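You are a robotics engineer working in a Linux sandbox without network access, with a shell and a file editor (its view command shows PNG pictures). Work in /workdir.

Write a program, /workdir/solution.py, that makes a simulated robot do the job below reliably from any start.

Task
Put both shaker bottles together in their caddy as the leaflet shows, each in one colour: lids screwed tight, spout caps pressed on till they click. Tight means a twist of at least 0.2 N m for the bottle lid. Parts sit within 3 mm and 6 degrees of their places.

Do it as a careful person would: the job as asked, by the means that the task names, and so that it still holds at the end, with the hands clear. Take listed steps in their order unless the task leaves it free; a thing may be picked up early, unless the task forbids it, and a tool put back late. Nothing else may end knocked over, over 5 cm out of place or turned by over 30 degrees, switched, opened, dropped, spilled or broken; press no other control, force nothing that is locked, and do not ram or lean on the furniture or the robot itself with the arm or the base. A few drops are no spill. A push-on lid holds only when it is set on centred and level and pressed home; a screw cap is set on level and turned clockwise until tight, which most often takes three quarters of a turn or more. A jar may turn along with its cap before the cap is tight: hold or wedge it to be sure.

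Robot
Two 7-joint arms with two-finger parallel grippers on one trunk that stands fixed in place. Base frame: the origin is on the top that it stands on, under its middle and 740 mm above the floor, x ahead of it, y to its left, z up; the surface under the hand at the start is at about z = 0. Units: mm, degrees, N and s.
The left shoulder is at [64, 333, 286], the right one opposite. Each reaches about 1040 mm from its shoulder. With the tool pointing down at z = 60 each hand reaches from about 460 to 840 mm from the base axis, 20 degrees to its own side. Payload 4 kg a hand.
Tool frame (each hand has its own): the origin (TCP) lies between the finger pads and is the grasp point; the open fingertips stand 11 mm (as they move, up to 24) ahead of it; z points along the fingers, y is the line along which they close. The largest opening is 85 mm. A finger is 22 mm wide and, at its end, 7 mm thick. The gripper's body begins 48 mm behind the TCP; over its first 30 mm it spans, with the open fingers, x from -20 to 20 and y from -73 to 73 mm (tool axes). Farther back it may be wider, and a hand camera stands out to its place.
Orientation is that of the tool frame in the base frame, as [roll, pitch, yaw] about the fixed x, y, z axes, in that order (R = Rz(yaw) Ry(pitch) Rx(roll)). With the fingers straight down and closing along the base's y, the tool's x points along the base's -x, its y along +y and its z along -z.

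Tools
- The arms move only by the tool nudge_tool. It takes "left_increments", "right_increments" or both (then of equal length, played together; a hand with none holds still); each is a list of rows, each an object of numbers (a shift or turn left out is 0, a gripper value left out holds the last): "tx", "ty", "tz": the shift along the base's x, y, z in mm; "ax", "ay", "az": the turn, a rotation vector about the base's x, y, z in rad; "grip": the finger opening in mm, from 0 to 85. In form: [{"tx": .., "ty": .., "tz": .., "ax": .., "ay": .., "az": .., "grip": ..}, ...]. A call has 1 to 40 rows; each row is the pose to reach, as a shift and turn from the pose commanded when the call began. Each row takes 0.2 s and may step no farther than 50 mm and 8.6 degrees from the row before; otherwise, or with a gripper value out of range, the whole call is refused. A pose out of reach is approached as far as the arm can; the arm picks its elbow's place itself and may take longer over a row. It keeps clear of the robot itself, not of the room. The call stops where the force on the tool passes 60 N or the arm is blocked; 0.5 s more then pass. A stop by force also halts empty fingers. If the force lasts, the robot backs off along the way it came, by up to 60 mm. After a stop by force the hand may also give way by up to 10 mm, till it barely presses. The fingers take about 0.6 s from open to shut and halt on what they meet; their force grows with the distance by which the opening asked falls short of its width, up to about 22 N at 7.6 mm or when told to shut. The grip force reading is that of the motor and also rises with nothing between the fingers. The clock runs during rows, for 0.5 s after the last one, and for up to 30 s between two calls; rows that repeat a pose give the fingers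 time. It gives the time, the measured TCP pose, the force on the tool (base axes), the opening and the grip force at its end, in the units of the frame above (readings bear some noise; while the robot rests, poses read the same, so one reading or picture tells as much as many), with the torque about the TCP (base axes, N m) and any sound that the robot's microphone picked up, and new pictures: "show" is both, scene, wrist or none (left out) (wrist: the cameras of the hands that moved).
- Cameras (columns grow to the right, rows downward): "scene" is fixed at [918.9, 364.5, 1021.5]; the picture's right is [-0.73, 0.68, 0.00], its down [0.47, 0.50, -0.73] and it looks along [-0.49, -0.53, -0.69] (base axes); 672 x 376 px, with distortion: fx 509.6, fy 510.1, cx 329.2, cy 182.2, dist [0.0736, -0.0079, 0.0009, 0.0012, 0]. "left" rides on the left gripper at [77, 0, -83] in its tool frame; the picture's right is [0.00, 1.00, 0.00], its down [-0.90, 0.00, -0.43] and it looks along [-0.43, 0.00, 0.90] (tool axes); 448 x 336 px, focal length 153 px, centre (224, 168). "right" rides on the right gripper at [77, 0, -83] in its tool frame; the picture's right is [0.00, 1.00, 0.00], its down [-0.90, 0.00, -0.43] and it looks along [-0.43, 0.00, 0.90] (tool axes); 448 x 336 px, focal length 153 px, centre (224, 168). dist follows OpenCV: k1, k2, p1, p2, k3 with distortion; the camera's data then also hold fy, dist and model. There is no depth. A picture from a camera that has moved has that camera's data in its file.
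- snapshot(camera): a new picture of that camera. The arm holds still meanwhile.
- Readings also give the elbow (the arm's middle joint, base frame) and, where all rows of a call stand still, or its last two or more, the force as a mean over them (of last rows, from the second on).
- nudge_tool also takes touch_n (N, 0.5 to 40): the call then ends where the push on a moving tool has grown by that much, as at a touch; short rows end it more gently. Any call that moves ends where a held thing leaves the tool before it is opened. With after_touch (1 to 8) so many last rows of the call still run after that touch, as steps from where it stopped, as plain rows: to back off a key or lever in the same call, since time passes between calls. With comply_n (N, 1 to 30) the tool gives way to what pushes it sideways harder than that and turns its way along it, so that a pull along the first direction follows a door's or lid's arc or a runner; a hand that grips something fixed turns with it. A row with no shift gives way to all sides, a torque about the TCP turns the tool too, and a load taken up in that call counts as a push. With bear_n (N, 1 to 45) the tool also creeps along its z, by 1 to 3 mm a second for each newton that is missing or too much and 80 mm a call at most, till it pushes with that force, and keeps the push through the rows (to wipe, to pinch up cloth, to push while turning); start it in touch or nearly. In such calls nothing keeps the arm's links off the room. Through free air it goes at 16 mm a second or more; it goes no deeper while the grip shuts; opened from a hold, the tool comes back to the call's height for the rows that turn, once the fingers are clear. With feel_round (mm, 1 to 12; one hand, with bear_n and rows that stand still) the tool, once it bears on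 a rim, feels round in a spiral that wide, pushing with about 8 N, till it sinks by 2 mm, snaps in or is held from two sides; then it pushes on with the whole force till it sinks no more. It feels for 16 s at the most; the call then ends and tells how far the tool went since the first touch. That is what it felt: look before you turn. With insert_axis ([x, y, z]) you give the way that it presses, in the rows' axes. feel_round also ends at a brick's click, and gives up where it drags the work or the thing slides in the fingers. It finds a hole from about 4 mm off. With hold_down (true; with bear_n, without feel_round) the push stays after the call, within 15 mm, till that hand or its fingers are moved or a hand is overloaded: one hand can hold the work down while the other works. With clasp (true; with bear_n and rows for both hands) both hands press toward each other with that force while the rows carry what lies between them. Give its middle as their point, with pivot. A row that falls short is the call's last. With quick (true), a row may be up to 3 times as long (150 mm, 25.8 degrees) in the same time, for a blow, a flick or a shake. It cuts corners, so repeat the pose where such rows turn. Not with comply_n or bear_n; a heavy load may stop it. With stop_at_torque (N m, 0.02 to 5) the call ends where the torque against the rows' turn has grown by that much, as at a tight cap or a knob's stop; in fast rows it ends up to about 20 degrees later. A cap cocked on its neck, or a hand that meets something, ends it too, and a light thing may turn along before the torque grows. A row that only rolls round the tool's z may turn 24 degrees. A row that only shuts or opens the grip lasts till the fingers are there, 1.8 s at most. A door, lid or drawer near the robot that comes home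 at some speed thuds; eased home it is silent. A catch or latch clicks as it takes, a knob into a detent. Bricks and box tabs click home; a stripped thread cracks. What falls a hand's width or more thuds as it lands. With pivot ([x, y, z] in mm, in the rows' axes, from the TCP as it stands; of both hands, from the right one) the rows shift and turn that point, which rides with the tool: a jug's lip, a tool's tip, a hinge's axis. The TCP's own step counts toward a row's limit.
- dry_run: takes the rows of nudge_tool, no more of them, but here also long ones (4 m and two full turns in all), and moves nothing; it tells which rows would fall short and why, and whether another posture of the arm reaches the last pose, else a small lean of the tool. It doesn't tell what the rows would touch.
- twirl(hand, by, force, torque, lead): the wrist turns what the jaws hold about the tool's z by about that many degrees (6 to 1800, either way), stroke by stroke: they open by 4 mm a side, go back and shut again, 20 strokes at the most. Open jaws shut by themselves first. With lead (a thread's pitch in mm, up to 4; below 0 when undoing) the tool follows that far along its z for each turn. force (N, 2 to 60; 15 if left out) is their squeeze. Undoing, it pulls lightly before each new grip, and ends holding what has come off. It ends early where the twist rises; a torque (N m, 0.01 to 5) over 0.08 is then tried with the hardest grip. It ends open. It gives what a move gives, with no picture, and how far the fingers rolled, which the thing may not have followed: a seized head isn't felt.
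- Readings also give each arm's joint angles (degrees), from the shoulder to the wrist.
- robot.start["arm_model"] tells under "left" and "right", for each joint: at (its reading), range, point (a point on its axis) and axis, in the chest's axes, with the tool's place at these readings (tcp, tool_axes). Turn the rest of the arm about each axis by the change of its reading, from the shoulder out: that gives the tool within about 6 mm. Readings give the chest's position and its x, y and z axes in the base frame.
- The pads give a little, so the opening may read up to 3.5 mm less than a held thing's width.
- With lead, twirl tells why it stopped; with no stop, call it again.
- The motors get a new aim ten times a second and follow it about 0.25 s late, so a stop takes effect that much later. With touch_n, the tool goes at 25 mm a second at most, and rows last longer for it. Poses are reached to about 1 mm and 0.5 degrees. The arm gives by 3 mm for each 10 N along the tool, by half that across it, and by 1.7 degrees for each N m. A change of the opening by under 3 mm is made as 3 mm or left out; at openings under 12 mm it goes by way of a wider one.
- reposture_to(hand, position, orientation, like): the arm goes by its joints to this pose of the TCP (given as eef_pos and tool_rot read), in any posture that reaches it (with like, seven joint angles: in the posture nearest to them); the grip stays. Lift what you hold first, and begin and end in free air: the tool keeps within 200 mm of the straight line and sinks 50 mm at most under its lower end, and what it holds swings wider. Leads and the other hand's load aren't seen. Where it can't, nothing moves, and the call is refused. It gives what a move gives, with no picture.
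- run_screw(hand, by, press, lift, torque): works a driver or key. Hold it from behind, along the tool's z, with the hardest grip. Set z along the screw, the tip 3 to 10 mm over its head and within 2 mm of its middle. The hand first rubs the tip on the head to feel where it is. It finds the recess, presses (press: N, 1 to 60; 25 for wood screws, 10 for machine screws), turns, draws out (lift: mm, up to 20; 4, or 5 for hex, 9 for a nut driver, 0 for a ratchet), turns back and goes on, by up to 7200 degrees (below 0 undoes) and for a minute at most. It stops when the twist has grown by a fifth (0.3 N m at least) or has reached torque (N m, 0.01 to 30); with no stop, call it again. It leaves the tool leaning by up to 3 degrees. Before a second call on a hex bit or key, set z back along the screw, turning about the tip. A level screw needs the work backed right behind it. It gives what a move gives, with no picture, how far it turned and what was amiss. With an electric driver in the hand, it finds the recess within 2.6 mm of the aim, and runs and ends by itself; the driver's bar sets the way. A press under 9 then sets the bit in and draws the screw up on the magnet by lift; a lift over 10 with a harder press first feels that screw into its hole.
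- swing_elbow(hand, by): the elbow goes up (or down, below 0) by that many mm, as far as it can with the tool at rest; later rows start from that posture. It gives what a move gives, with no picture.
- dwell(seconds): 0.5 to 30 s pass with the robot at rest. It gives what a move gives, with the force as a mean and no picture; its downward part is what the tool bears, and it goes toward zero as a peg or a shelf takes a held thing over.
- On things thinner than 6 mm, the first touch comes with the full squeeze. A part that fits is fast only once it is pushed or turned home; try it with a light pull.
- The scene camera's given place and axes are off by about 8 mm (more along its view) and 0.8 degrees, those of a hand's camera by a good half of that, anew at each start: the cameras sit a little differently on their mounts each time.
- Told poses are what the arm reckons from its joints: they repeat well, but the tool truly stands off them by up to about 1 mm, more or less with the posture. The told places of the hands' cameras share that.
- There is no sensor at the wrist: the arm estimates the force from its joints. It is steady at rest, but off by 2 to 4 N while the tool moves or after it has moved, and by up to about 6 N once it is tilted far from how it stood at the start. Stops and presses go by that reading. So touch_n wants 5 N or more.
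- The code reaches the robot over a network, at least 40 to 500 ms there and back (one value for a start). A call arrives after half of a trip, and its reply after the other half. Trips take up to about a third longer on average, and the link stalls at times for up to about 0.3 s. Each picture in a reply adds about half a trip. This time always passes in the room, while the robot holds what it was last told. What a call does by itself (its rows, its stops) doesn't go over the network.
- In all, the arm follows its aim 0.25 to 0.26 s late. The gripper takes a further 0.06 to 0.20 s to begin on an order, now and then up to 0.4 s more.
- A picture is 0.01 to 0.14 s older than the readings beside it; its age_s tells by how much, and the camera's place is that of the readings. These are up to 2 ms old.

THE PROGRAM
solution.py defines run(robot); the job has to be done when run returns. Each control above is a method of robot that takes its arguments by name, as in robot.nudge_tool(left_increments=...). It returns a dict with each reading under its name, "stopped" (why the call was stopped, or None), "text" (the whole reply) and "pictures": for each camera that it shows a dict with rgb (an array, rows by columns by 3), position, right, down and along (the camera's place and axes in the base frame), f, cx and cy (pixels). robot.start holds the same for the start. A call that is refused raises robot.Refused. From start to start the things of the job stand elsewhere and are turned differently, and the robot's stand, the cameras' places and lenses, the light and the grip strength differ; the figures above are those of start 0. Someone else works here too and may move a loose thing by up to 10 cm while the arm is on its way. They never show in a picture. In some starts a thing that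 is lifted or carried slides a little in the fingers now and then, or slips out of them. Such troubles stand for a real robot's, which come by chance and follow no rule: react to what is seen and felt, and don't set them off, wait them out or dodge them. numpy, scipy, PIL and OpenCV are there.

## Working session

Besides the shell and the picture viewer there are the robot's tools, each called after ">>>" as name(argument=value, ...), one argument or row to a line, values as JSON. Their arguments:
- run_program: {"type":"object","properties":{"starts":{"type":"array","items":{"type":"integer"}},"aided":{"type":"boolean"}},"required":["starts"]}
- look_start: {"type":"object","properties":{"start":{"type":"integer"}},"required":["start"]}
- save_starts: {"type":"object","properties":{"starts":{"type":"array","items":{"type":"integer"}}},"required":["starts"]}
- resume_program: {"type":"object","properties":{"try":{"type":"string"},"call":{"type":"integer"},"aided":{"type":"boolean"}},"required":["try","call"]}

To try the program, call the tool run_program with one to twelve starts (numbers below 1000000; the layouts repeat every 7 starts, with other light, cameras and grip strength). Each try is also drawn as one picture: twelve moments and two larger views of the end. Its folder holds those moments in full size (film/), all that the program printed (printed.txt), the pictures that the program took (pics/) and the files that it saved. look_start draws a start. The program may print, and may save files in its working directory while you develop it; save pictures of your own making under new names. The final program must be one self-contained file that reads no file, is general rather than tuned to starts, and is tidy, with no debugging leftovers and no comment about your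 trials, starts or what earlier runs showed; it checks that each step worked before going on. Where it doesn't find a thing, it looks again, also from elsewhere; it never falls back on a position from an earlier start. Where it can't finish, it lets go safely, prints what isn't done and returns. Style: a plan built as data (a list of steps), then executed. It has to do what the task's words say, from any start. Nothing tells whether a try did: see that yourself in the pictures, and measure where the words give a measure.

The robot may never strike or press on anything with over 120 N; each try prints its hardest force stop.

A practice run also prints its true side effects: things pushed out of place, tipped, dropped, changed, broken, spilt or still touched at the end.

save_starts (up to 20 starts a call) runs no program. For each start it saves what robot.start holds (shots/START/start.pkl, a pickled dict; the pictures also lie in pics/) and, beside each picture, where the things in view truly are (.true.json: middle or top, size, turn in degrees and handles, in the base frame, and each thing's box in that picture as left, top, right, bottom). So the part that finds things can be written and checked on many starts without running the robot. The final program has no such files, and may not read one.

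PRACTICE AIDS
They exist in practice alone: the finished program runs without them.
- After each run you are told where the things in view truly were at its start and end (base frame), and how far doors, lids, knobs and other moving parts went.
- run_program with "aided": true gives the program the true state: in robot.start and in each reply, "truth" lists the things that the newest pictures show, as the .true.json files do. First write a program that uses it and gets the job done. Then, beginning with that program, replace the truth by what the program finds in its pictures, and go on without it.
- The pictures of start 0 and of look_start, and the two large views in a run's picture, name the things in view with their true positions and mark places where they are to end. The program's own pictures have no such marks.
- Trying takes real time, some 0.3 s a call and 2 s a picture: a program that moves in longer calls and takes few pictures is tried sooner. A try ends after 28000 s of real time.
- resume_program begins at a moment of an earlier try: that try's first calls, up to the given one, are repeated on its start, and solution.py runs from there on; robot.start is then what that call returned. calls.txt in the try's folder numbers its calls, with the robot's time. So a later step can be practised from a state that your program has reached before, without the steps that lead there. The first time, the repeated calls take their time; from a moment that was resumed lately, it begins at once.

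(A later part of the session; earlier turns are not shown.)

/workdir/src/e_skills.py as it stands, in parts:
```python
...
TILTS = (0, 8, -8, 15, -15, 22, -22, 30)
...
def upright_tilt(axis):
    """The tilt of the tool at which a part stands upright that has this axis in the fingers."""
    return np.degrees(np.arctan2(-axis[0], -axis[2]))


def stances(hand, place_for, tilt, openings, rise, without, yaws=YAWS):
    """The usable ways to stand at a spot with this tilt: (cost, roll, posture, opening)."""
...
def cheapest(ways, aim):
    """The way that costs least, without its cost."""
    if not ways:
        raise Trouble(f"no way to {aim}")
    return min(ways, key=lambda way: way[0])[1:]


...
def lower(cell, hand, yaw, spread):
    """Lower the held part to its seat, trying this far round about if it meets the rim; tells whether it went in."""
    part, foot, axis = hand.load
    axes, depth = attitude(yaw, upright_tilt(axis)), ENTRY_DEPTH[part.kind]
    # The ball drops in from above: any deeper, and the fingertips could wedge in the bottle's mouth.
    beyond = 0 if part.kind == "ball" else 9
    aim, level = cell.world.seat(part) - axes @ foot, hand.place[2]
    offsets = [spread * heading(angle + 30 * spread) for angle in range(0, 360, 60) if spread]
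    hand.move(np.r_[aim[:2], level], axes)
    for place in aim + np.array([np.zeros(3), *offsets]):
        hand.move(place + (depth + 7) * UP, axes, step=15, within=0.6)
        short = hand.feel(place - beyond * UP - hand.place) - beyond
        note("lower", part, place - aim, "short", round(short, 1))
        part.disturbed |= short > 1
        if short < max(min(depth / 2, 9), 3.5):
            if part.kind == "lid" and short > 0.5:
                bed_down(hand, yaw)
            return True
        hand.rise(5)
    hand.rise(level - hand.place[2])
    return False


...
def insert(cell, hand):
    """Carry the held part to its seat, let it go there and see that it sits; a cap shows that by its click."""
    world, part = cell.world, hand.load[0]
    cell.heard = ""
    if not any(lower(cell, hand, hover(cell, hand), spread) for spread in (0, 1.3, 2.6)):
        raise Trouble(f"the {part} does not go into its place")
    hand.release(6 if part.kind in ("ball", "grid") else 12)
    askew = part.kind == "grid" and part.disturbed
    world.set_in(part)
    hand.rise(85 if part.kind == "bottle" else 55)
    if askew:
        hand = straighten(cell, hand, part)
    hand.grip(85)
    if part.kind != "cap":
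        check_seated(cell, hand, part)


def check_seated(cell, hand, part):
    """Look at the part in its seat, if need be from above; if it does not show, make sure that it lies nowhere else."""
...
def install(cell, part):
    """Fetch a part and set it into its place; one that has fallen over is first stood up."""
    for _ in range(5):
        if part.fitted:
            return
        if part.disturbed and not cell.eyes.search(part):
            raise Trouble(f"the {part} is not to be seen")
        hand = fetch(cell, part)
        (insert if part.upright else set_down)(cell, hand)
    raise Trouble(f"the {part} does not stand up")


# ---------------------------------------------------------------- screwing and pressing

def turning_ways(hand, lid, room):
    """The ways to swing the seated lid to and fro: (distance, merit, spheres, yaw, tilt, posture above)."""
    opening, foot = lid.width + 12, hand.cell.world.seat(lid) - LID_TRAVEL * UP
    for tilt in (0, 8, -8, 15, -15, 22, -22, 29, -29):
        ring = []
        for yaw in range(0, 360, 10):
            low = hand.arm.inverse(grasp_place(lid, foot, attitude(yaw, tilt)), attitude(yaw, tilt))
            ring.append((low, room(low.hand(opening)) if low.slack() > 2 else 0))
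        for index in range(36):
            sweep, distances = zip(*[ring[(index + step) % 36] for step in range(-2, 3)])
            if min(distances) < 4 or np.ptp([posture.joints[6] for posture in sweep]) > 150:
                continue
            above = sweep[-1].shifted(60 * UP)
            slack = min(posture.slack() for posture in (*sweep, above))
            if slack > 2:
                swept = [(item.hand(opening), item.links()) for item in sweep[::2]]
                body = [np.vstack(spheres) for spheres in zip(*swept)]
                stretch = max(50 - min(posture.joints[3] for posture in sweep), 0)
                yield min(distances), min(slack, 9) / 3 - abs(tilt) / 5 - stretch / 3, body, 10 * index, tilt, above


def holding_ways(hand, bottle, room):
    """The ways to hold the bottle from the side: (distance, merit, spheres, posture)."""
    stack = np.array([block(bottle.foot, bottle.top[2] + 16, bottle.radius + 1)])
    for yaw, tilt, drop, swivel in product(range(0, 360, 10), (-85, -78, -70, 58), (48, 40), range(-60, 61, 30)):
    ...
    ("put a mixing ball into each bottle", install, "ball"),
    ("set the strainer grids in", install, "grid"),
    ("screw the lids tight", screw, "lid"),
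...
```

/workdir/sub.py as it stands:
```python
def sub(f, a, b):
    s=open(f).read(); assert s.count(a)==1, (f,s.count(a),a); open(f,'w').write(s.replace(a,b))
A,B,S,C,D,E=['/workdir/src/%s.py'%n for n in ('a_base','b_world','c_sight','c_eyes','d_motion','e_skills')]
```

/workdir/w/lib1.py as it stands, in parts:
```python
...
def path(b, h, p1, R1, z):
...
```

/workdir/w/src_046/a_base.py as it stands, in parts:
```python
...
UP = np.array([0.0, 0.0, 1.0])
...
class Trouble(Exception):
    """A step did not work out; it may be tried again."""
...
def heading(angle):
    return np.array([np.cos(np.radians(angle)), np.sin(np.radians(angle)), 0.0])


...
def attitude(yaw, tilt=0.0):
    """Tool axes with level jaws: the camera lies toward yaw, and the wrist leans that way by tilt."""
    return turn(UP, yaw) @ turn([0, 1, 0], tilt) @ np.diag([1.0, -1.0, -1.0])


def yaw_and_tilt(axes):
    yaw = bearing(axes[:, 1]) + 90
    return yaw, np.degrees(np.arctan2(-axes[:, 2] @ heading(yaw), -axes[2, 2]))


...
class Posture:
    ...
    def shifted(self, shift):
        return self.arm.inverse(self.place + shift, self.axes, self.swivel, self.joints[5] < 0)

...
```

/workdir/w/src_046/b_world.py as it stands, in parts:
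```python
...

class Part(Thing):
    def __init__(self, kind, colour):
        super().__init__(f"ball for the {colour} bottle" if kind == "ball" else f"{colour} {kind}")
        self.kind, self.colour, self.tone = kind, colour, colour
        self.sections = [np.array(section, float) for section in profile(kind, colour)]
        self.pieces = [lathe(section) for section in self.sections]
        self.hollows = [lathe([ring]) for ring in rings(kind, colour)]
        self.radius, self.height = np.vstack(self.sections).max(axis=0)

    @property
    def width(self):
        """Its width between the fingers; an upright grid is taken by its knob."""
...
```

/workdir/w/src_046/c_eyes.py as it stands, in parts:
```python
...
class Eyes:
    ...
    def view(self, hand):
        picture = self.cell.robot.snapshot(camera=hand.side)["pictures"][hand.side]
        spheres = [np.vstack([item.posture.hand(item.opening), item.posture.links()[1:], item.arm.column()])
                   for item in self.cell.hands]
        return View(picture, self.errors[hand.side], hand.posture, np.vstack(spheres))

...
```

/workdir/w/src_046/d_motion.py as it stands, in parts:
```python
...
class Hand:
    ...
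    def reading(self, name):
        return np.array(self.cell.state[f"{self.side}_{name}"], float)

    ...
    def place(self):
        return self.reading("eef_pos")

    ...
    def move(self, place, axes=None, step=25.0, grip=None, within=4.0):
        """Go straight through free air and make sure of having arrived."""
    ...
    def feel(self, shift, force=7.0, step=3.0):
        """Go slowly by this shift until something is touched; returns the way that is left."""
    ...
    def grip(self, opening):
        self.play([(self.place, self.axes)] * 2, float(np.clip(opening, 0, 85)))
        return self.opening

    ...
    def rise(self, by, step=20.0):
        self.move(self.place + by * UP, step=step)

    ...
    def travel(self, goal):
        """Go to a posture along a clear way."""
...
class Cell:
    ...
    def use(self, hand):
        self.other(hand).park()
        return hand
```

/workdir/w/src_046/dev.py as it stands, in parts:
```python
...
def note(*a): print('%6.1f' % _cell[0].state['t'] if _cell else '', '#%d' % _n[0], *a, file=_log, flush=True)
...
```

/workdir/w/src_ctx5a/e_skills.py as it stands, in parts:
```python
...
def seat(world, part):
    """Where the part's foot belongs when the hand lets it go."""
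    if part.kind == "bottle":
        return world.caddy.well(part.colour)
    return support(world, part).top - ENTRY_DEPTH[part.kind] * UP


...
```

```bash
cd /workdir && cp w/src_046/e_skills.py src/e_skills.py && cat > w/edit52.py <<'EOF'
import sys; sys.path.insert(0, '/workdir')
from sub import *
sub(B, '''class Part(Thing):
    def __init__''', '''class Part(Thing):
    swung_toward = None

    def __init__''')
sub(E, '''        note("lower", part, place - aim, "short", round(short, 1))
''', '''        note("lower", part, place - aim, "short", round(short, 1))
        if short > 1:
            part.swung_toward = yaw
''')
sub(E, '''    cell.heard = ""
    if not any(lower''', '''    cell.heard, part.swung_toward = "", None
    if not any(lower''')
sub(E, '''    raise Trouble(f"the {part} does not stand up")

''', '''    raise Trouble(f"the {part} does not stand up")


def set_grid(cell, grid):
    """Set the grid in. One that met the rim may have swung in the fingers and jammed: reseat it, held crosswise."""
    install(cell, grid)
    if grid.swung_toward is None:
        return
    place_for, stack = partial(grasp_place, grid, grid.foot + 4 * UP), cell.world.stack(grid.colour)
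    across = grid.swung_toward + np.array([-90, 90])
    ways = [(cost + abs(tilt) + abs(off) + 8 * hand.parked, hand, posture)
            for hand, tilt, off in product(cell.hands, TILTS, (0, -15, 15, -30, 30))
            for cost, _, posture, _ in stances(hand, place_for, tilt, (40,), 50, stack, across + off)]
    hand, posture = cheapest(ways, f"reseat the {grid}")
    cell.use(hand).grip(40)
    hand.travel(posture.shifted(50 * UP))
    hand.move(posture.place + 25 * UP, posture.axes, step=12, within=0.8)
    if held := hand.feel(-25 * UP) < 2 and abs(hand.grip(0) - grid.width) < 3.5:
        note("pinch", hand.opening, hand.reading("contact_force"), yaw_and_tilt(hand.axes))
        hand.rise(6, step=3)
        hand.feel(-6 * UP, force=5)
    hand.grip(40)
    hand.rise(55)
    hand.grip(85)
    check_seated(cell, hand, grid)
    if not held:
        raise Trouble(f"the fingers did not get hold of the {grid}")

''')
sub(E, '''("set the strainer grids in", install, "grid")''', '''("set the strainer grids in", set_grid, "grid")''')
EOF
python w/edit52.py && cat > w/jam.txt <<'EOF'
SKIP = ('lid', 'cap')
_lower = lower; _jammed = set()
def lower(cell, hand, yaw, spread):
    part, foot, axis = hand.load
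    if part.kind == 'grid' and part.name not in _jammed:
        _jammed.add(part.name)
        rng = np.random.default_rng(int(cell.state['t'] * 10))
        axes = attitude(yaw, upright_tilt(axis)); aim = cell.world.seat(part) - axes @ foot
        side = rng.choice([0, 180]) + rng.uniform(-25, 25); place = aim + 4.5 * heading(yaw + side)
        hand.move(np.r_[place[:2], hand.place[2]], axes); hand.move(place + 21 * UP, axes, step=15, within=0.6)
        depth = rng.uniform(5, 10)
        hand.feel(-(7 + 14 - depth + 3) * UP, force=14 if part.colour == 'teal' else 20)
        hand.rise(14); cell.eyes.view(hand); note('JAM', round(side), round(depth, 1), [(t['size'][0], t['tilt']) for t in _truth[0] if t['name'] == 'strainer grid' and t['centre'][2] > 60])
        spread = 1.3
    return _lower(cell, hand, yaw, spread)
EOF
sh mk.sh "$(cat w/jam.txt)"; diff w/src_046/e_skills.py src/e_skills.py | head -70
```

```text
206a207,208
>         if short > 1:
>             part.swung_toward = yaw
219c221
<     cell.heard = ""
---
>     cell.heard, part.swung_toward = "", None
252a255,280
> def set_grid(cell, grid):
>     """Set the grid in. One that met the rim may have swung in the fingers and jammed: reseat it, held crosswise."""
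>     install(cell, grid)
>     if grid.swung_toward is None:
>         return
>     place_for, stack = partial(grasp_place, grid, grid.foot + 4 * UP), cell.world.stack(grid.colour)
>     across = grid.swung_toward + np.array([-90, 90])
>     ways = [(cost + abs(tilt) + abs(off) + 8 * hand.parked, hand, posture)
>             for hand, tilt, off in product(cell.hands, TILTS, (0, -15, 15, -30, 30))
>             for cost, _, posture, _ in stances(hand, place_for, tilt, (40,), 50, stack, across + off)]
>     hand, posture = cheapest(ways, f"reseat the {grid}")
>     cell.use(hand).grip(40)
>     hand.travel(posture.shifted(50 * UP))
>     hand.move(posture.place + 25 * UP, posture.axes, step=12, within=0.8)
>     if held := hand.feel(-25 * UP) < 2 and abs(hand.grip(0) - grid.width) < 3.5:
>         note("pinch", hand.opening, hand.reading("contact_force"), yaw_and_tilt(hand.axes))
>         hand.rise(6, step=3)
>         hand.feel(-6 * UP, force=5)
>     hand.grip(40)
>     hand.rise(55)
>     hand.grip(85)
>     check_seated(cell, hand, grid)
>     if not held:
>         raise Trouble(f"the fingers did not get hold of the {grid}")
> 
> 
423c451
<     ("set the strainer grids in", install, "grid"),
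---
>     ("set the strainer grids in", set_grid, "grid"),
```

>>> run_program(
  starts=[133,134,136,137,138,139,135],
  aided=true,
)

```text
start 133: the program ran to its end; ended at 490 s after 309 calls; force stops 0; side effects: none; picture: runs/052_start133/film.png
truly, at the start (base frame, mm): bottle caddy middle [205.0, -308.0, 17.0], turned 98.0 degrees; shaker bottle middle [180.0, -595.0, 62.0], turned 90.0 degrees; mixing ball middle [290.0, -595.0, 18.0], turned 90.0 degrees; strainer grid middle [240.0, -57.0, 17.0], turned 87.0 degrees; shaker bottle middle [180.0, -685.0, 52.0], turned 90.0 degrees; mixing ball middle [290.0, -685.0, 18.0], turned 90.0 degrees; strainer grid middle [244.0, 33.0, 17.0], turned 87.0 degrees; bottle lid middle [159.0, 37.0, 22.0], turned 87.0 degrees; spout cap middle [319.0, 30.0, 12.0], turned 87.0 degrees; bottle lid middle [155.0, -53.0, 22.0], turned 87.0 degrees; spout cap middle [315.0, -60.0, 12.0], turned 87.0 degrees; bottle tray middle [230.0, -640.0, 8.0], turned 90.0 degrees; napkin middle [49.0, -957.0, 18.0], its own corners [[85.0, -911.0, 1.0], [134.0, -979.0, 15.0], [20.0, -1058.0, 1.0], [-67.0, -847.0, 1.0]], 32% lying open
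truly, at the end (base frame, mm): bottle caddy middle [205.0, -308.0, 17.0], turned 98.0 degrees; shaker bottle middle [212.0, -358.0, 68.0], turned 150.0 degrees; mixing ball middle [199.0, -255.0, 29.0], turned 164.0 degrees; strainer grid middle [211.0, -357.0, 125.0], turned 16.0 degrees; shaker bottle middle [198.0, -258.0, 58.0], turned -165.0 degrees; mixing ball middle [219.0, -362.0, 29.0], turned 131.0 degrees; strainer grid middle [199.0, -258.0, 105.0], turned 73.0 degrees; bottle lid middle [159.0, 37.0, 22.0], turned 87.0 degrees; spout cap middle [319.0, 30.0, 12.0], turned 87.0 degrees; bottle lid middle [155.0, -53.0, 22.0], turned 87.0 degrees; spout cap middle [315.0, -60.0, 12.0], turned 87.0 degrees; bottle tray middle [230.0, -640.0, 8.0], turned 90.0 degrees; napkin middle [49.0, -957.0, 18.0], its own corners [[85.0, -911.0, 1.0], [134.0, -979.0, 15.0], [20.0, -1058.0, 1.0], [-67.0, -847.0, 1.0]], 32% lying open
DONE

start 134: the program ran to its end; ended at 568 s after 335 calls; force stops 0; side effects: none; picture: runs/052_start134/film.png
truly, at the start (base frame, mm): bottle caddy middle [206.0, -323.0, 17.0], turned 103.0 degrees; shaker bottle middle [180.0, -595.0, 62.0], turned 90.0 degrees; mixing ball middle [290.0, -595.0, 18.0], turned 90.0 degrees; strainer grid middle [219.0, -52.0, 17.0], turned 91.0 degrees; shaker bottle middle [180.0, -685.0, 52.0], turned 90.0 degrees; mixing ball middle [290.0, -685.0, 18.0], turned 90.0 degrees; strainer grid middle [217.0, 38.0, 17.0], turned 91.0 degrees; bottle lid middle [132.0, 37.0, 22.0], turned 91.0 degrees; spout cap middle [292.0, 40.0, 12.0], turned 91.0 degrees; bottle lid middle [134.0, -53.0, 22.0], turned 91.0 degrees; spout cap middle [294.0, -50.0, 12.0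], turned 91.0 degrees; bottle tray middle [230.0, -640.0, 8.0], turned 90.0 degrees; napkin middle [49.0, -957.0, 18.0], its own corners [[84.0, -911.0, 1.0], [134.0, -979.0, 15.0], [20.0, -1058.0, 1.0], [-68.0, -847.0, 1.0]], 32% lying open; bottle lid tray middle [208.0, -7.0, 8.0], turned 91.0 degrees
truly, at the end (base frame, mm): bottle caddy middle [206.0, -323.0, 17.0], turned 103.0 degrees; shaker bottle middle [217.0, -372.0, 68.0], turned 135.0 degrees; mixing ball middle [197.0, -277.0, 29.0], turned 167.0 degrees; strainer grid middle [216.0, -373.0, 125.0], turned 3.0 degrees; shaker bottle middle [195.0, -275.0, 58.0], turned -180.0 degrees; strainer grid middle [195.0, -275.0, 105.0], turned 76.0 degrees; bottle lid middle [132.0, 37.0, 22.0], turned 91.0 degrees; spout cap middle [292.0, 40.0, 12.0], turned 91.0 degrees; bottle lid middle [134.0, -53.0, 22.0], turned 91.0 degrees; spout cap middle [294.0, -50.0, 12.0], turned 91.0 degrees; bottle tray middle [230.0, -640.0, 8.0], turned 90.0 degrees; napkin middle [49.0, -957.0, 18.0], its own corners [[84.0, -911.0, 1.0], [134.0, -979.0, 15.0], [20.0, -1058.0, 1.0], [-68.0, -847.0, 1.0]], 32% lying open
Mishap: the teal grid lies askew in the fingers
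DONE

start 136: the program ran to its end; ended at 428 s after 257 calls; force stops 0; side effects: none; picture: runs/052_start136/film.png
truly, at the start (base frame, mm): bottle caddy middle [222.0, -382.0, 17.0], turned 127.0 degrees; shaker bottle middle [180.0, -595.0, 62.0], turned 90.0 degrees; mixing ball middle [290.0, -595.0, 18.0], turned 90.0 degrees; strainer grid middle [237.0, -48.0, 17.0], turned 103.0 degrees; shaker bottle middle [180.0, -685.0, 52.0], turned 90.0 degrees; mixing ball middle [290.0, -685.0, 18.0], turned 90.0 degrees; strainer grid middle [218.0, 40.0, 17.0], turned 103.0 degrees; bottle lid middle [135.0, 21.0, 22.0], turned 103.0 degrees; spout cap middle [291.0, 56.0, 12.0], turned 103.0 degrees; bottle lid middle [155.0, -67.0, 22.0], turned 103.0 degrees; spout cap middle [311.0, -32.0, 12.0], turned 103.0 degrees; bottle tray middle [230.0, -640.0, 8.0], turned 90.0 degrees; bottle lid tray middle [218.0, -7.0, 8.0], turned 103.0 degrees; napkin middle [49.0, -957.0, 18.0], its own corners [[85.0, -911.0, 1.0], [134.0, -979.0, 15.0], [20.0, -1058.0, 1.0], [-67.0, -847.0, 1.0]], 32% lying open
truly, at the end (base frame, mm): bottle caddy middle [222.0, -382.0, 17.0], turned 127.0 degrees; shaker bottle middle [252.0, -422.0, 68.0], turned 135.0 degrees; mixing ball middle [186.0, -342.0, 29.0], turned 130.0 degrees; strainer grid middle [252.0, -422.0, 125.0], turned 13.0 degrees; shaker bottle middle [192.0, -342.0, 58.0], turned 150.0 degrees; strainer grid middle [191.0, -343.0, 105.0], turned 29.0 degrees; bottle lid middle [135.0, 21.0, 22.0], turned 103.0 degrees; spout cap middle [291.0, 56.0, 12.0], turned 103.0 degrees; bottle lid middle [155.0, -67.0, 22.0], turned 103.0 degrees; spout cap middle [311.0,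 -32.0, 12.0], turned 103.0 degrees; bottle tray middle [230.0, -640.0, 8.0], turned 90.0 degrees; napkin middle [49.0, -957.0, 18.0], its own corners [[85.0, -911.0, 1.0], [134.0, -979.0, 15.0], [20.0, -1058.0, 1.0], [-67.0, -847.0, 1.0]], 32% lying open
DONE

start 137: the program ran to its end; ended at 517 s after 270 calls; force stops 0; side effects: none; picture: runs/052_start137/film.png
truly, at the start (base frame, mm): bottle caddy middle [195.0, -352.0, 17.0], turned 99.0 degrees; shaker bottle middle [172.0, -587.0, 62.0], turned 93.0 degrees; mixing ball middle [282.0, -582.0, 18.0], turned 93.0 degrees; strainer grid middle [227.0, -61.0, 17.0], turned 87.0 degrees; shaker bottle middle [176.0, -677.0, 52.0], turned 93.0 degrees; mixing ball middle [286.0, -672.0, 18.0], turned 93.0 degrees; strainer grid middle [232.0, 29.0, 17.0], turned 87.0 degrees; bottle lid middle [147.0, 33.0, 22.0], turned 87.0 degrees; spout cap middle [307.0, 24.0, 12.0], turned 87.0 degrees; bottle lid middle [143.0, -57.0, 22.0], turned 87.0 degrees; spout cap middle [302.0, -65.0, 12.0], turned 87.0 degrees; bottle lid tray middle [220.0, -16.0, 8.0], turned 87.0 degrees; bottle tray middle [224.0, -629.0, 8.0], turned 93.0 degrees; napkin middle [49.0, -957.0, 18.0], its own corners [[84.0, -911.0, 1.0], [134.0, -979.0, 15.0], [20.0, -1058.0, 1.0], [-68.0, -847.0, 1.0]], 32% lying open
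truly, at the end (base frame, mm): bottle caddy middle [195.0, -352.0, 17.0], turned 99.0 degrees; shaker bottle middle [202.0, -401.0, 68.0], turned 139.0 degrees; mixing ball middle [195.0, -307.0, 29.0], turned 156.0 degrees; strainer grid middle [202.0, -401.0, 125.0], turned 3.0 degrees; shaker bottle middle [188.0, -302.0, 58.0], turned -178.0 degrees; mixing ball middle [212.0, -408.0, 29.0], turned 110.0 degrees; strainer grid middle [188.0, -302.0, 105.0], turned 72.0 degrees; bottle lid middle [147.0, 33.0, 22.0], turned 87.0 degrees; spout cap middle [307.0, 24.0, 12.0], turned 87.0 degrees; bottle lid middle [143.0, -57.0, 22.0], turned 87.0 degrees; spout cap middle [302.0, -65.0, 12.0], turned 87.0 degrees; bottle tray middle [224.0, -629.0, 8.0], turned 93.0 degrees; napkin middle [49.0, -957.0, 18.0], its own corners [[84.0, -911.0, 1.0], [134.0, -979.0, 15.0], [20.0, -1058.0, 1.0], [-68.0, -847.0, 1.0]], 32% lying open
DONE

start 138: the program ran to its end; ended at 486 s after 270 calls; force stops 0; side effects: none; picture: runs/052_start138/film.png
truly, at the start (base frame, mm): bottle caddy middle [214.0, -319.0, 17.0], turned 102.0 degrees; shaker bottle middle [230.0, -545.0, 62.0], turned 90.0 degrees; mixing ball middle [340.0, -545.0, 18.0], turned 90.0 degrees; strainer grid middle [293.0, 5.0, 17.0], turned 90.0 degrees; shaker bottle middle [230.0, -635.0, 52.0], turned 90.0 degrees; mixing ball middle [340.0, -635.0, 18.0], turned 90.0 degrees; strainer grid middle [293.0, 95.0, 17.0], turned 90.0 degrees; bottle lid middle [208.0, 94.0, 22.0], turned 90.0 degrees; spout cap middle [368.0, 95.0, 12.0], turned 90.0 degrees; bottle lid middle [208.0, 4.0, 22.0], turned 90.0 degrees; spout cap middle [368.0, 5.0, 12.0], turned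 90.0 degrees; bottle lid tray middle [283.0, 50.0, 8.0], turned 90.0 degrees; bottle tray middle [280.0, -590.0, 8.0], turned 90.0 degrees; napkin middle [99.0, -907.0, 18.0], its own corners [[134.0, -861.0, 1.0], [184.0, -929.0, 15.0], [70.0, -1008.0, 1.0], [-18.0, -797.0, 1.0]], 32% lying open
truly, at the end (base frame, mm): bottle caddy middle [214.0, -319.0, 17.0], turned 102.0 degrees; shaker bottle middle [226.0, -368.0, 68.0], turned 136.0 degrees; mixing ball middle [208.0, -276.0, 29.0], turned 159.0 degrees; strainer grid middle [227.0, -368.0, 127.0], turned 17.0 degrees; shaker bottle middle [204.0, -269.0, 58.0], turned -180.0 degrees; mixing ball middle [216.0, -366.0, 29.0], turned 115.0 degrees; strainer grid middle [204.0, -270.0, 105.0], turned 53.0 degrees; bottle lid middle [208.0, 94.0, 22.0], turned 90.0 degrees; spout cap middle [368.0, 95.0, 12.0], turned 90.0 degrees; bottle lid middle [208.0, 4.0, 22.0], turned 90.0 degrees; spout cap middle [368.0, 5.0, 12.0], turned 90.0 degrees; napkin middle [99.0, -907.0, 18.0], its own corners [[134.0, -861.0, 1.0], [184.0, -929.0, 15.0], [70.0, -1008.0, 1.0], [-18.0, -797.0, 1.0]], 32% lying open; bottle tray middle [280.0, -590.0, 8.0], turned 90.0 degrees
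DONE

start 139: the program ran to its end; ended at 596 s after 316 calls; force stops 0; side effects: none; picture: runs/052_start139/film.png
truly, at the start (base frame, mm): bottle caddy middle [200.0, -351.0, 17.0], turned 77.0 degrees; shaker bottle middle [172.0, -599.0, 62.0], turned 91.0 degrees; mixing ball middle [282.0, -597.0, 18.0], turned 91.0 degrees; strainer grid middle [262.0, -57.0, 17.0], turned 100.0 degrees; shaker bottle middle [173.0, -689.0, 52.0], turned 91.0 degrees; mixing ball middle [283.0, -687.0, 18.0], turned 91.0 degrees; strainer grid middle [247.0, 32.0, 17.0], turned 100.0 degrees; bottle lid middle [163.0, 17.0, 22.0], turned 100.0 degrees; spout cap middle [321.0, 44.0, 12.0], turned 100.0 degrees; bottle lid middle [179.0, -72.0, 22.0], turned 100.0 degrees; spout cap middle [336.0, -44.0, 12.0], turned 100.0 degrees; bottle tray middle [222.0, -643.0, 8.0], turned 91.0 degrees; napkin middle [49.0, -957.0, 18.0], its own corners [[84.0, -911.0, 1.0], [134.0, -979.0, 15.0], [20.0, -1058.0, 1.0], [-68.0, -847.0, 1.0]], 32% lying open; bottle lid tray middle [245.0, -15.0, 8.0], turned 100.0 degrees
truly, at the end (base frame, mm): bottle caddy middle [200.0, -351.0, 17.0], turned 77.0 degrees; shaker bottle middle [188.0, -399.0, 68.0], turned 136.0 degrees; mixing ball middle [217.0, -305.0, 29.0], turned 147.0 degrees; strainer grid middle [188.0, -399.0, 125.0], turned 26.0 degrees; shaker bottle middle [212.0, -302.0, 58.0], turned -176.0 degrees; mixing ball middle [197.0, -401.0, 29.0], turned 116.0 degrees; strainer grid middle [212.0, -302.0, 105.0], turned 87.0 degrees; bottle lid middle [163.0, 17.0, 22.0], turned 100.0 degrees; spout cap middle [321.0, 44.0, 12.0], turned 100.0 degrees; bottle lid middle [179.0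, -72.0, 22.0], turned 100.0 degrees; spout cap middle [336.0, -44.0, 12.0], turned 100.0 degrees; bottle tray middle [222.0, -643.0, 8.0], turned 91.0 degrees; napkin middle [49.0, -957.0, 18.0], its own corners [[84.0, -911.0, 1.0], [134.0, -979.0, 15.0], [20.0, -1058.0, 1.0], [-68.0, -847.0, 1.0]], 32% lying open
DONE

start 135: the program ran to its end; ended at 598 s after 300 calls; force stops 0; side effects: none; picture: runs/052_start135/film.png
truly, at the start (base frame, mm): bottle caddy middle [205.0, -377.0, 17.0], turned -94.0 degrees; shaker bottle middle [229.0, -118.0, 62.0], turned -90.0 degrees; mixing ball middle [119.0, -118.0, 18.0], turned -90.0 degrees; strainer grid middle [161.0, -660.0, 17.0], turned -96.0 degrees; shaker bottle middle [229.0, -28.0, 52.0], turned -90.0 degrees; mixing ball middle [119.0, -28.0, 18.0], turned -90.0 degrees; strainer grid middle [151.0, -750.0, 17.0], turned -96.0 degrees; bottle lid middle [235.0, -759.0, 22.0], turned -96.0 degrees; spout cap middle [76.0, -741.0, 12.0], turned -96.0 degrees; bottle lid middle [245.0, -670.0, 22.0], turned -96.0 degrees; spout cap middle [86.0, -652.0, 12.0], turned -96.0 degrees; bottle lid tray middle [166.0, -706.0, 8.0], turned -96.0 degrees; bottle tray middle [179.0, -73.0, 8.0], turned -90.0 degrees; shaker leaflet middle [479.0, -355.0, 133.0], turned -85.0 degrees; napkin middle [351.0, 257.0, 18.0], its own corners [[315.0, 211.0, 1.0], [265.0, 279.0, 15.0], [380.0, 358.0, 1.0], [467.0, 148.0, 1.0]], 32% lying open
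truly, at the end (base frame, mm): bottle caddy middle [205.0, -377.0, 17.0], turned -94.0 degrees; shaker bottle middle [208.0, -328.0, 68.0], turned -105.0 degrees; mixing ball middle [197.0, -421.0, 29.0], turned 170.0 degrees; strainer grid middle [207.0, -327.0, 125.0], turned -15.0 degrees; shaker bottle middle [202.0, -427.0, 58.0], turned -180.0 degrees; mixing ball middle [216.0, -335.0, 29.0], turned -68.0 degrees; strainer grid middle [203.0, -428.0, 105.0], turned -52.0 degrees; bottle lid middle [235.0, -759.0, 22.0], turned -96.0 degrees; spout cap middle [76.0, -741.0, 12.0], turned -96.0 degrees; bottle lid middle [245.0, -670.0, 22.0], turned -96.0 degrees; spout cap middle [86.0, -652.0, 12.0], turned -96.0 degrees; napkin middle [351.0, 257.0, 18.0], its own corners [[315.0, 211.0, 1.0], [265.0, 279.0, 15.0], [380.0, 358.0, 1.0], [467.0, 148.0, 1.0]], 32% lying open; bottle lid tray middle [166.0, -706.0, 8.0], turned -96.0 degrees
DONE
```

```bash
cd /workdir && cp w/final_046.py solution.py; for d in runs/052_*; do echo "== $d"; sed -n '/STEP 5 /,$p' $d/log.txt | grep -h "JAM\|pinch\|lower .* grid\|TROUBLE\|Traceback\|LOOK .* grid err\|SEARCH\|STEP" | cut -c1-170; done
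```

```text
== runs/052_start133
 296.3 #176 STEP 5 set_grid yellow grid
 309.0 #184 LOOK True yellow grid err [ 0.5  0.3 -0.5] tilt 0/0.0 
 311.0 #186 LOOK True yellow grid err [ 0.4  0.6 -0.5] tilt 0/0.0 
 323.5 #195 LOOK True yellow bottle err [ 1.  -0.5  0. ] tilt 0/0.0 | HELD yellow grid err [ 0.3 -0.2 -0.4] tilt 0/0.1
 331.9 #203 JAM 188 8.6 [(39.0, 5)]
 339.8 #209 lower yellow grid [0. 0. 0.] short 1.2
 346.6 #215 LOOK True yellow grid err [ 1.  -1.5 -0.5] tilt 0/0.0 
 360.5 #222 pinch 10.9 [-0.6 -1.6  1.2] (np.float64(14.79965093290906), np.float64(-0.10000121847524665))
 369.0 #230 LOOK True yellow grid err [-0.  -0.5 -0.5] tilt 0/0.0 
 369.0 #230 STEP 6 set_grid teal grid
 382.6 #237 LOOK True teal grid err [ 0.8  0.6 -0.5] tilt 0/0.0 
 384.5 #239 LOOK False teal grid err [ 14.8 -63.4  -0.5] tilt 0/0.0 
 396.9 #247 SEARCH True teal grid err [-0.   0.7 -0.5] tilt 0/0.0 [226.    7.7   4. ] [0.0, 0.0, 1.0] False
 415.8 #257 LOOK True teal grid err [-0.8 -0.  -0.5] tilt 0/0.0 
 417.8 #259 LOOK True teal grid err [-0.6  0.4 -0.5] tilt 0/0.0 
 431.3 #268 LOOK True teal bottle err [0.1 0.5 0. ] tilt 0/0.0 | HELD teal grid err [0.7 0.2 0.3] tilt 0/0.5
 440.2 #276 JAM -21 6.3 [(46.0, 11), (39.0, 0)]
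 445.6 #280 lower teal grid [0. 0. 0.] short 4.0
 453.2 #286 LOOK True teal grid err [ 0.1  0.5 -0.5] tilt 0/0.0 
 473.4 #297 pinch 10.9 [ 0.   0.2 -1.1] (np.float64(255.2725109812532), np.float64(-7.900094146732734))
 484.2 #306 LOOK True teal grid err [ 1.1 -0.5 -0.5] tilt 0/0.0 
 484.2 #306 STEP 11 withdraw
== runs/052_start134
 316.5 #170 STEP 5 set_grid yellow grid
 329.5 #178 LOOK True yellow grid err [-1.   1.  -0.5] tilt 0/0.0 
 331.8 #180 LOOK False yellow grid err [22.  40.  -0.5] tilt 0/0.0 
 347.9 #189 SEARCH True yellow grid err [-0.   0.5 -0.5] tilt 0/0.0 [194.   -0.5   4. ] [0.0, 0.0, 1.0] False
 355.7 #194 LOOK True yellow grid err [-0.6  0.9 -0.5] tilt 0/0.0 
 358.1 #196 LOOK True yellow grid err [-0.6  0.8 -0.5] tilt 0/0.0 
 370.8 #204 LOOK True yellow bottle err [ 0.2 -0.1  0. ] tilt 0/0.0 | HELD yellow grid err [ 0.3  0.2 -0.2] tilt 0/0.0
 378.4 #210 JAM 156 8.7 [(39.0, 4)]
 386.5 #215 lower yellow grid [0. 0. 0.] short -0.5
 395.5 #222 LOOK True yellow grid err [ 0.2  0.9 -0.5] tilt 0/0.0 
 395.5 #222 STEP 6 set_grid teal grid
 414.9 #232 LOOK True teal grid err [-0.6  0.  -0.5] tilt 0/0.0 
 417.1 #234 LOOK True teal grid err [-0.6  0.2 -0.5] tilt 0/0.0 
 429.3 #241 LOOK True teal bottle err [-0.3 -0.5  0. ] tilt 0/0.0 | HELD teal grid err [ 2.2 -0.3  3.5] tilt 0/0.3
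 439.0 #249 JAM 191 8.3 [(46.0, 20), (39.0, 0)]
 446.7 #255 lower teal grid [0. 0. 0.] short 14.5
 453.0 #260 lower teal grid [1.  0.8 0. ] short 13.5
 460.3 #266 lower teal grid [-0.2  1.3  0. ] short 13.4
 467.6 #272 lower teal grid [-1.2  0.5  0. ] short 13.4
 472.8 #276 lower teal grid [-1.  -0.8  0. ] short 13.2
 478.1 #280 lower teal grid [ 0.2 -1.3  0. ] short 11.8
 483.3 #284 lower teal grid [ 1.2 -0.5  0. ] short 11.2
 489.9 #290 TROUBLE the teal grid lies askew in the fingers
 509.8 #299 STEP 6 set_grid teal grid
 524.4 #308 SEARCH True teal grid err [-0.8  0.7 -0.5] tilt 0/0.0 [ 224.2 -620.3    4. ] [0.0, 0.0, 1.0] False
 532.9 #313 LOOK True teal grid err [-0.8  0.8 -0.5] tilt 0/0.0 
 535.2 #315 LOOK True teal grid err [-0.2 -0.1 -0.5] tilt 0/0.0 
 546.6 #322 LOOK True teal bottle err [-0.3 -0.2  0. ] tilt 0/0.0 | HELD teal grid err [0.5 0.  0.2] tilt 0/0.3
 553.9 #326 lower teal grid [0. 0. 0.] short -0.2
 561.4 #332 LOOK True teal grid err [ 0.7  0.8 -0.5] tilt 0/0.0 
 561.4 #332 STEP 11 withdraw
== runs/052_start135
 392.4 #187 STEP 5 set_grid yellow grid
 407.5 #195 LOOK True yellow grid err [-0.8  1.2 -0.5] tilt 0/0.0 
 410.2 #197 LOOK True yellow grid err [-0.6  1.  -0.5] tilt 0/0.0 
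 423.9 #204 LOOK True yellow bottle err [ 0.  -0.2  0. ] tilt 0/0.0 | HELD yellow grid err [-0.4  0.5 -0.1] tilt 0/0.2
 433.8 #211 JAM 182 7.3 [(39.0, 15)]
 441.3 #215 lower yellow grid [0. 0. 0.] short 2.3
 450.5 #221 LOOK True yellow grid err [ 1.  -1.2 -0.5] tilt 0/0.0 
 477.4 #233 pinch 10.8 [-1.  -0.1 -1.4] (np.float64(239.91286816439475), np.float64(-22.100508807152213))
 489.1 #241 LOOK True yellow grid err [-1.   0.8 -0.5] tilt 0/0.0 
 489.1 #241 STEP 6 set_grid teal grid
 504.4 #249 LOOK True teal grid err [-0.8  0.3 -0.5] tilt 0/0.0 
 507.1 #251 LOOK True teal grid err [-0.4 -0.7 -0.5] tilt 0/0.0 
 520.9 #258 LOOK True teal bottle err [ 0.2 -0.5  0. ] tilt 0/0.0 | HELD teal grid err [ 0.3  0.6 -0.2] tilt 0/0.4
 531.2 #265 JAM -12 6.9 [(46.0, 14), (39.0, 0)]
 539.8 #270 lower teal grid [0. 0. 0.] short 3.2
 548.8 #276 LOOK True teal grid err [-1.8 -1.5 -0.5] tilt 0/0.0 
 577.1 #288 pinch 10.8 [-0.6  0.8  0.3] (np.float64(-89.55075178177532), np.float64(-14.700165841766013))
 588.7 #296 LOOK True teal grid err [ 0.2 -1.5 -0.5] tilt 0/0.0 
 588.7 #296 STEP 11 withdraw
== runs/052_start136
 286.2 #165 STEP 5 set_grid yellow grid
 297.1 #171 LOOK True yellow grid err [-0.2 -1.2 -0.5] tilt 0/0.0 
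 299.2 #173 LOOK True yellow grid err [ 0.2  0.  -0.5] tilt 0/0.0 
 312.2 #180 LOOK True yellow bottle err [ 0.8 -0.   0. ] tilt 0/0.0 | HELD yellow grid err [1.3 0.1 0.4] tilt 0/0.2
 319.4 #186 JAM 180 8.6 [(39.0, 22)]
 325.4 #190 lower yellow grid [0. 0. 0.] short 2.3
 332.9 #196 LOOK True yellow grid err [ 0.8 -1.  -2.5] tilt 18/0.0 
 356.0 #209 pinch 12.2 [-1.1 -1.   1.2] (np.float64(254.84950819587874), np.float64(-22.10090455505705))
 365.6 #217 LOOK True yellow grid err [ 1.8 -0.  -0.5] tilt 0/0.0 
 365.6 #217 STEP 6 set_grid teal grid
 384.3 #227 LOOK True teal grid err [ 0.3 -0.5 -0.5] tilt 0/0.0 
 386.4 #229 LOOK True teal grid err [ 0.3 -0.4 -0.5] tilt 0/0.0 
 398.7 #236 LOOK True teal bottle err [-0.6 -0.1  0. ] tilt 0/0.0 | HELD teal grid err [-0.4  0.  -0.6] tilt 0/0.1
 408.4 #244 JAM 24 8.9 [(46.0, 3), (39.0, 0)]
 414.4 #248 lower teal grid [0. 0. 0.] short -0.5
 422.4 #254 LOOK True teal grid err [-0.6 -0.1 -0.5] tilt 0/0.0 
 422.4 #254 STEP 11 withdraw
== runs/052_start137
 333.7 #166 STEP 5 set_grid yellow grid
 351.1 #175 LOOK True yellow grid err [-0.3 -0.7 -0.5] tilt 0/0.0 
 353.7 #177 LOOK True yellow grid err [-0.5 -0.5 -0.5] tilt 0/0.0 
 369.5 #185 LOOK True yellow bottle err [ 1.1 -1.6  0. ] tilt 0/0.0 | HELD yellow grid err [-0.2 -0.  -0.2] tilt 1/0.5
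 380.3 #193 JAM 202 8.1 [(39.0, 4)]
 390.8 #199 lower yellow grid [0. 0. 0.] short -0.6
 398.4 #205 LOOK True yellow grid err [ 1.1 -0.6 -0.5] tilt 0/0.0 
 398.4 #205 STEP 6 set_grid teal grid
 420.8 #215 LOOK True teal grid err [ 0.2 -0.6 -0.5] tilt 0/0.0 
 423.4 #217 LOOK True teal grid err [-0.8  0.1 -0.5] tilt 0/0.0 
 428.4 #221 LOOK True teal grid err [-0.7 -0.4 -0.5] tilt 0/0.0 
 431.1 #223 LOOK True teal grid err [-0.7 -0.2 -0.5] tilt 0/0.0 
 445.1 #230 LOOK True teal bottle err [0.2 0.5 0. ] tilt 0/0.0 | HELD teal grid err [0.3 0.5 0. ] tilt 0/0.4
 454.4 #236 JAM -18 8.3 [(46.0, 15), (39.0, 0)]
 465.2 #243 lower teal grid [0. 0. 0.] short 3.1
 474.3 #249 LOOK True teal grid err [ 1.2 -0.5 -4.5] tilt 18/0.0 
 496.3 #259 pinch 12.9 [ 0.3 -2.3  1. ] (np.float64(240.2258819290301), np.float64(-15.000042171868262))
 509.0 #267 LOOK True teal grid err [ 1.2 -0.5 -0.5] tilt 0/0.0 
 509.0 #267 STEP 11 withdraw
== runs/052_start138
 325.2 #174 STEP 5 set_grid yellow grid
 340.6 #183 LOOK True yellow grid err [-0.3  0.1 -0.5] tilt 0/0.0 
 343.0 #185 LOOK True yellow grid err [-0.4  0.2 -0.5] tilt 0/0.0 
 355.2 #192 LOOK True yellow bottle err [0.3 0.1 0. ] tilt 0/0.0 | HELD yellow grid err [ 0.6  0.2 -0.6] tilt 0/0.2
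 365.4 #200 JAM 0 9.8 [(39.0, 1)]
 373.6 #205 lower yellow grid [0. 0. 0.] short -0.2
 381.9 #211 LOOK True yellow grid err [ 0.3 -0.9 -0.5] tilt 0/0.0 
 381.9 #211 STEP 6 set_grid teal grid
 402.4 #221 LOOK True teal grid err [ 0.2 -0.9 -0.5] tilt 0/0.0 
 404.8 #223 LOOK True teal grid err [-0.1 -0.5 -0.5] tilt 0/0.0 
 418.2 #230 LOOK True teal bottle err [ 0.5 -0.   0. ] tilt 0/0.0 | HELD teal grid err [0.1 0.2 0.5] tilt 1/0.1
 425.0 #235 JAM 202 6.6 [(46.0, 16), (39.0, 0)]
 432.9 #240 lower teal grid [0. 0. 0.] short 2.0
 441.3 #246 LOOK True teal grid err [ 0.5 -0.  -2.5] tilt 14/0.0 
 467.8 #259 pinch 12.0 [-0.5  0.5  2.4] (np.float64(255.25721093681358), np.float64(-8.200219498755132))
 479.1 #267 LOOK True teal grid err [-1.5  1.  -2.5] tilt 13/0.0 
 479.1 #267 STEP 11 withdraw
== runs/052_start139
 381.0 #193 STEP 5 set_grid yellow grid
 391.2 #199 LOOK True yellow grid err [-0.6 -0.1 -0.5] tilt 0/0.0 
 393.9 #201 LOOK True yellow grid err [-0.9  0.  -0.5] tilt 0/0.0 
 408.7 #209 LOOK True yellow bottle err [-0.9 -0.9  0. ] tilt 0/0.0 | HELD yellow grid err [-0.5  0.1 -0. ] tilt 0/0.2
 418.9 #216 JAM -11 5.2 [(39.0, 10)]
 429.2 #222 lower yellow grid [0. 0. 0.] short 1.8
 439.2 #229 LOOK True yellow grid err [ 1.1  0.1 -0.5] tilt 0/0.0 
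 456.6 #236 pinch 10.8 [ 0.2 -1.5 -1.6] (np.float64(14.899301857311428), np.float64(0.10000487401976287))
 469.7 #245 LOOK True yellow grid err [ 0.1  0.1 -0.5] tilt 0/0.0 
 469.7 #245 STEP 6 set_grid teal grid
 494.0 #256 LOOK True teal grid err [ 0.1 -0.2 -0.5] tilt 0/0.0 
 496.8 #258 LOOK True teal grid err [ 0.4 -0.2 -0.5] tilt 0/0.0 
 510.4 #265 LOOK True teal bottle err [-0.5  0.3  0. ] tilt 0/0.0 | HELD teal grid err [-0.5 -0.5  0.2] tilt 0/0.3
 521.9 #273 JAM 21 8.4 [(46.0, 10), (39.0, 0)]
 529.8 #278 lower teal grid [0. 0. 0.] short 10.8
 535.7 #282 lower teal grid [1.  0.8 0. ] short 10.6
 544.8 #288 lower teal grid [-0.2  1.3  0. ] short 3.4
 553.8 #294 LOOK True teal grid err [ 1.5 -0.7 -4.5] tilt 18/0.0 
 577.1 #305 pinch 12.0 [-0.5  0.5  0.9] (np.float64(240.12655563681153), np.float64(-15.400043108678613))
 588.7 #313 LOOK True teal grid err [ 1.5  0.3 -0.5] tilt 0/0.0 
 588.7 #313 STEP 11 withdraw
```

```bash
cd /workdir && sed -n '/#256 /,/#267 /p' runs/052_start138/log.txt | cut -c1-260; for s in 136:208:213 137:258:263 139:304:309; do IFS=: read a b c <<< "$s" 2>/dev/null || true; echo; sed -n "/#$b /,/#$c /p" runs/052_start$a/log.txt | cut -c1-200; done
```

```text
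 462.4 #256    . nud l 2 [226.1, -363.7, 177.7] [255.  -8.] F [0.9, 0.3, -0.3] w 39.5 q [74 59 -2 34 -2 80 31]   
 463.6 #257    . nud l 2 [226.1, -364.9, 178.2] [255.  -8.] F [0.5, 0.5, -0.7] w 39.5 q [74 60 -2 33 -2 80 30]   
 466.2 #258    . nud l 9 [226.2, -365.0, 152.7] [255.  -8.] F [0.2, 0.3, 0.9] w 39.5 q [74 60 -2 37 -2 76 30] {'touch_n': 7.0}  
 467.8 #259    . nud l 2 [225.9, -365.2, 153.4] [255.  -8.] F [-0.5, 0.5, 2.4] w 12.0 q [74 60 -2 36 -2 76 30]   
 467.8 #259 pinch 12.0 [-0.5  0.5  2.4] (np.float64(255.25721093681358), np.float64(-8.200219498755132))
 469.3 #260    . nud l 4 [226.2, -364.5, 158.4] [255.  -8.] F [-1.0, -0.4, -3.2] w 12.0 q [74 60 -2 36 -2 77 30]   
 470.8 #261    . nud l 3 [225.9, -364.5, 154.1] [255.  -8.] F [-1.5, 0.3, 1.7] w 12.0 q [74 60 -2 36 -3 77 30] {'touch_n': 5}  
 472.8 #262    . nud l 2 [226.0, -364.5, 153.1] [255.  -8.] F [0.8, 0.0, -0.2] w 40.5 q [74 60 -2 36 -2 77 30]   
 474.3 #263    . nud l 4 [226.4, -364.8, 208.6] [255.  -8.] F [-0.1, 0.4, -1.7] w 40.5 q [74 60 -2 26 -2 87 30]   
 475.9 #264    . nud l 2 [226.3, -364.7, 208.2] [255.  -8.] F [0.0, 0.3, -1.2] w 84.7 q [74 60 -2 27 -2 87 30]   
 477.9 #265    . rep l 0 [241.9, -306.7, 208.2] [255.  -8.] F [-0.5, 0.9, 0.4] w 84.7 q [71 49 -1 50 -4 75 33]   
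 479.1 #266    . nud l 2 [241.7, -307.0, 208.2] [255.  -8.] F [-0.4, 0.8, 0.4] w 84.7 q [71 49 -1 50 -4 75 33]   
 479.1 #267 look teal grid 0.6 1.0 [ 1.6 -2.1  0. ]

 354.5 #208    . nud l 9 [194.5, -336.1, 133.5] [255. -22.] F [-0.6, -1.1, 0.9] w 40.3 q [ 71  47  -3  73 -14  42  40] {'touch_n': 7.0}  
 356.0 #209    . nud l 2 [194.4, -336.4, 135.3] [255. -22.] F [-1.1, -1.0, 1.2] w 12.2 q [ 71  46  -3  73 -14  43  40]   
 356.0 #209 pinch 12.2 [-1.1 -1.   1.2] (np.float64(254.84950819587874), np.float64(-22.10090455505705))
 357.4 #210    . nud l 4 [194.0, -336.3, 140.1] [255. -22.] F [-2.5, -1.3, 0.7] w 11.8 q [ 71  46  -3  72 -14  44  40]   
 358.7 #211    . nud l 3 [194.8, -336.7, 136.1] [255. -22.] F [-1.1, -0.7, 3.5] w 11.8 q [ 72  46  -3  73 -14  43  40] {'touch_n': 5}  
 360.2 #212    . nud l 2 [194.6, -336.2, 134.9] [255. -22.] F [-1.6, -1.1, 1.3] w 39.9 q [ 72  46  -3  73 -14  42  40]   
 361.6 #213    . nud l 4 [194.0, -336.3, 190.1] [255. -22.] F [-1.9, -1.8, 0.3] w 39.9 q [ 72  43  -3  69 -12  50  38]   

 494.6 #258    . nud l 9 [205.6, -397.8, 153.2] [240. -15.] F [0.5, -1.2, 0.1] w 39.8 q [74 62 -2 34 -9 74 47] {'touch_n': 7.0}  
 496.3 #259    . nud l 2 [205.3, -397.8, 154.3] [240. -15.] F [0.3, -2.3, 1.0] w 12.9 q [74 62 -2 34 -9 74 47]   
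 496.3 #259 pinch 12.9 [ 0.3 -2.3  1. ] (np.float64(240.2258819290301), np.float64(-15.000042171868262))
 498.8 #260    . nud l 4 [205.2, -397.5, 159.1] [240. -15.] F [0.7, -1.5, 0.7] w 10.9 q [74 62 -2 33 -9 75 47]   
 500.3 #261    . nud l 3 [205.2, -397.5, 152.8] [240. -15.] F [-0.3, -1.2, 0.4] w 10.9 q [74 62 -2 34 -9 74 47] {'touch_n': 5}  
 501.9 #262    . nud l 2 [205.2, -397.5, 152.9] [240. -15.] F [-0.2, -1.2, 0.3] w 40.2 q [74 62 -2 34 -9 74 47]   
 503.6 #263    . nud l 4 [205.7, -397.7, 207.7] [240. -15.] F [0.9, -0.8, 0.0] w 40.2 q [74 62 -2 24 -8 84 45]   

 575.4 #304    . nud l 9 [192.2, -394.4, 153.3] [240. -15.] F [-1.4, 0.6, -1.9] w 39.6 q [ 74  60  -2  38 -10  72  47] {'touch_n': 7.0}  
 577.1 #305    . nud l 2 [192.9, -394.8, 155.8] [240. -15.] F [-0.5, 0.5, 0.9] w 12.0 q [ 74  60  -2  38 -10  71  47]   
 577.1 #305 pinch 12.0 [-0.5  0.5  0.9] (np.float64(240.12655563681153), np.float64(-15.400043108678613))
 578.8 #306    . nud l 4 [192.1, -394.7, 159.9] [240. -15.] F [-1.6, -0.5, -1.1] w 10.8 q [ 74  60  -2  37 -10  72  47]   
 580.2 #307    . nud l 3 [191.6, -394.7, 153.8] [240. -15.] F [-1.5, -0.1, 1.0] w 10.8 q [ 74  60  -2  38 -10  72  47] {'touch_n': 5}  
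 581.9 #308    . nud l 2 [191.8, -394.6, 153.9] [240. -15.] F [-0.8, 0.1, -1.0] w 39.6 q [75 60 -2 37 -9 72 47]   
 583.6 #309    . nud l 4 [192.2, -394.3, 208.9] [240. -15.] F [1.2, -2.2, -0.4] w 39.6 q [75 60 -2 29 -9 81 45]   
```

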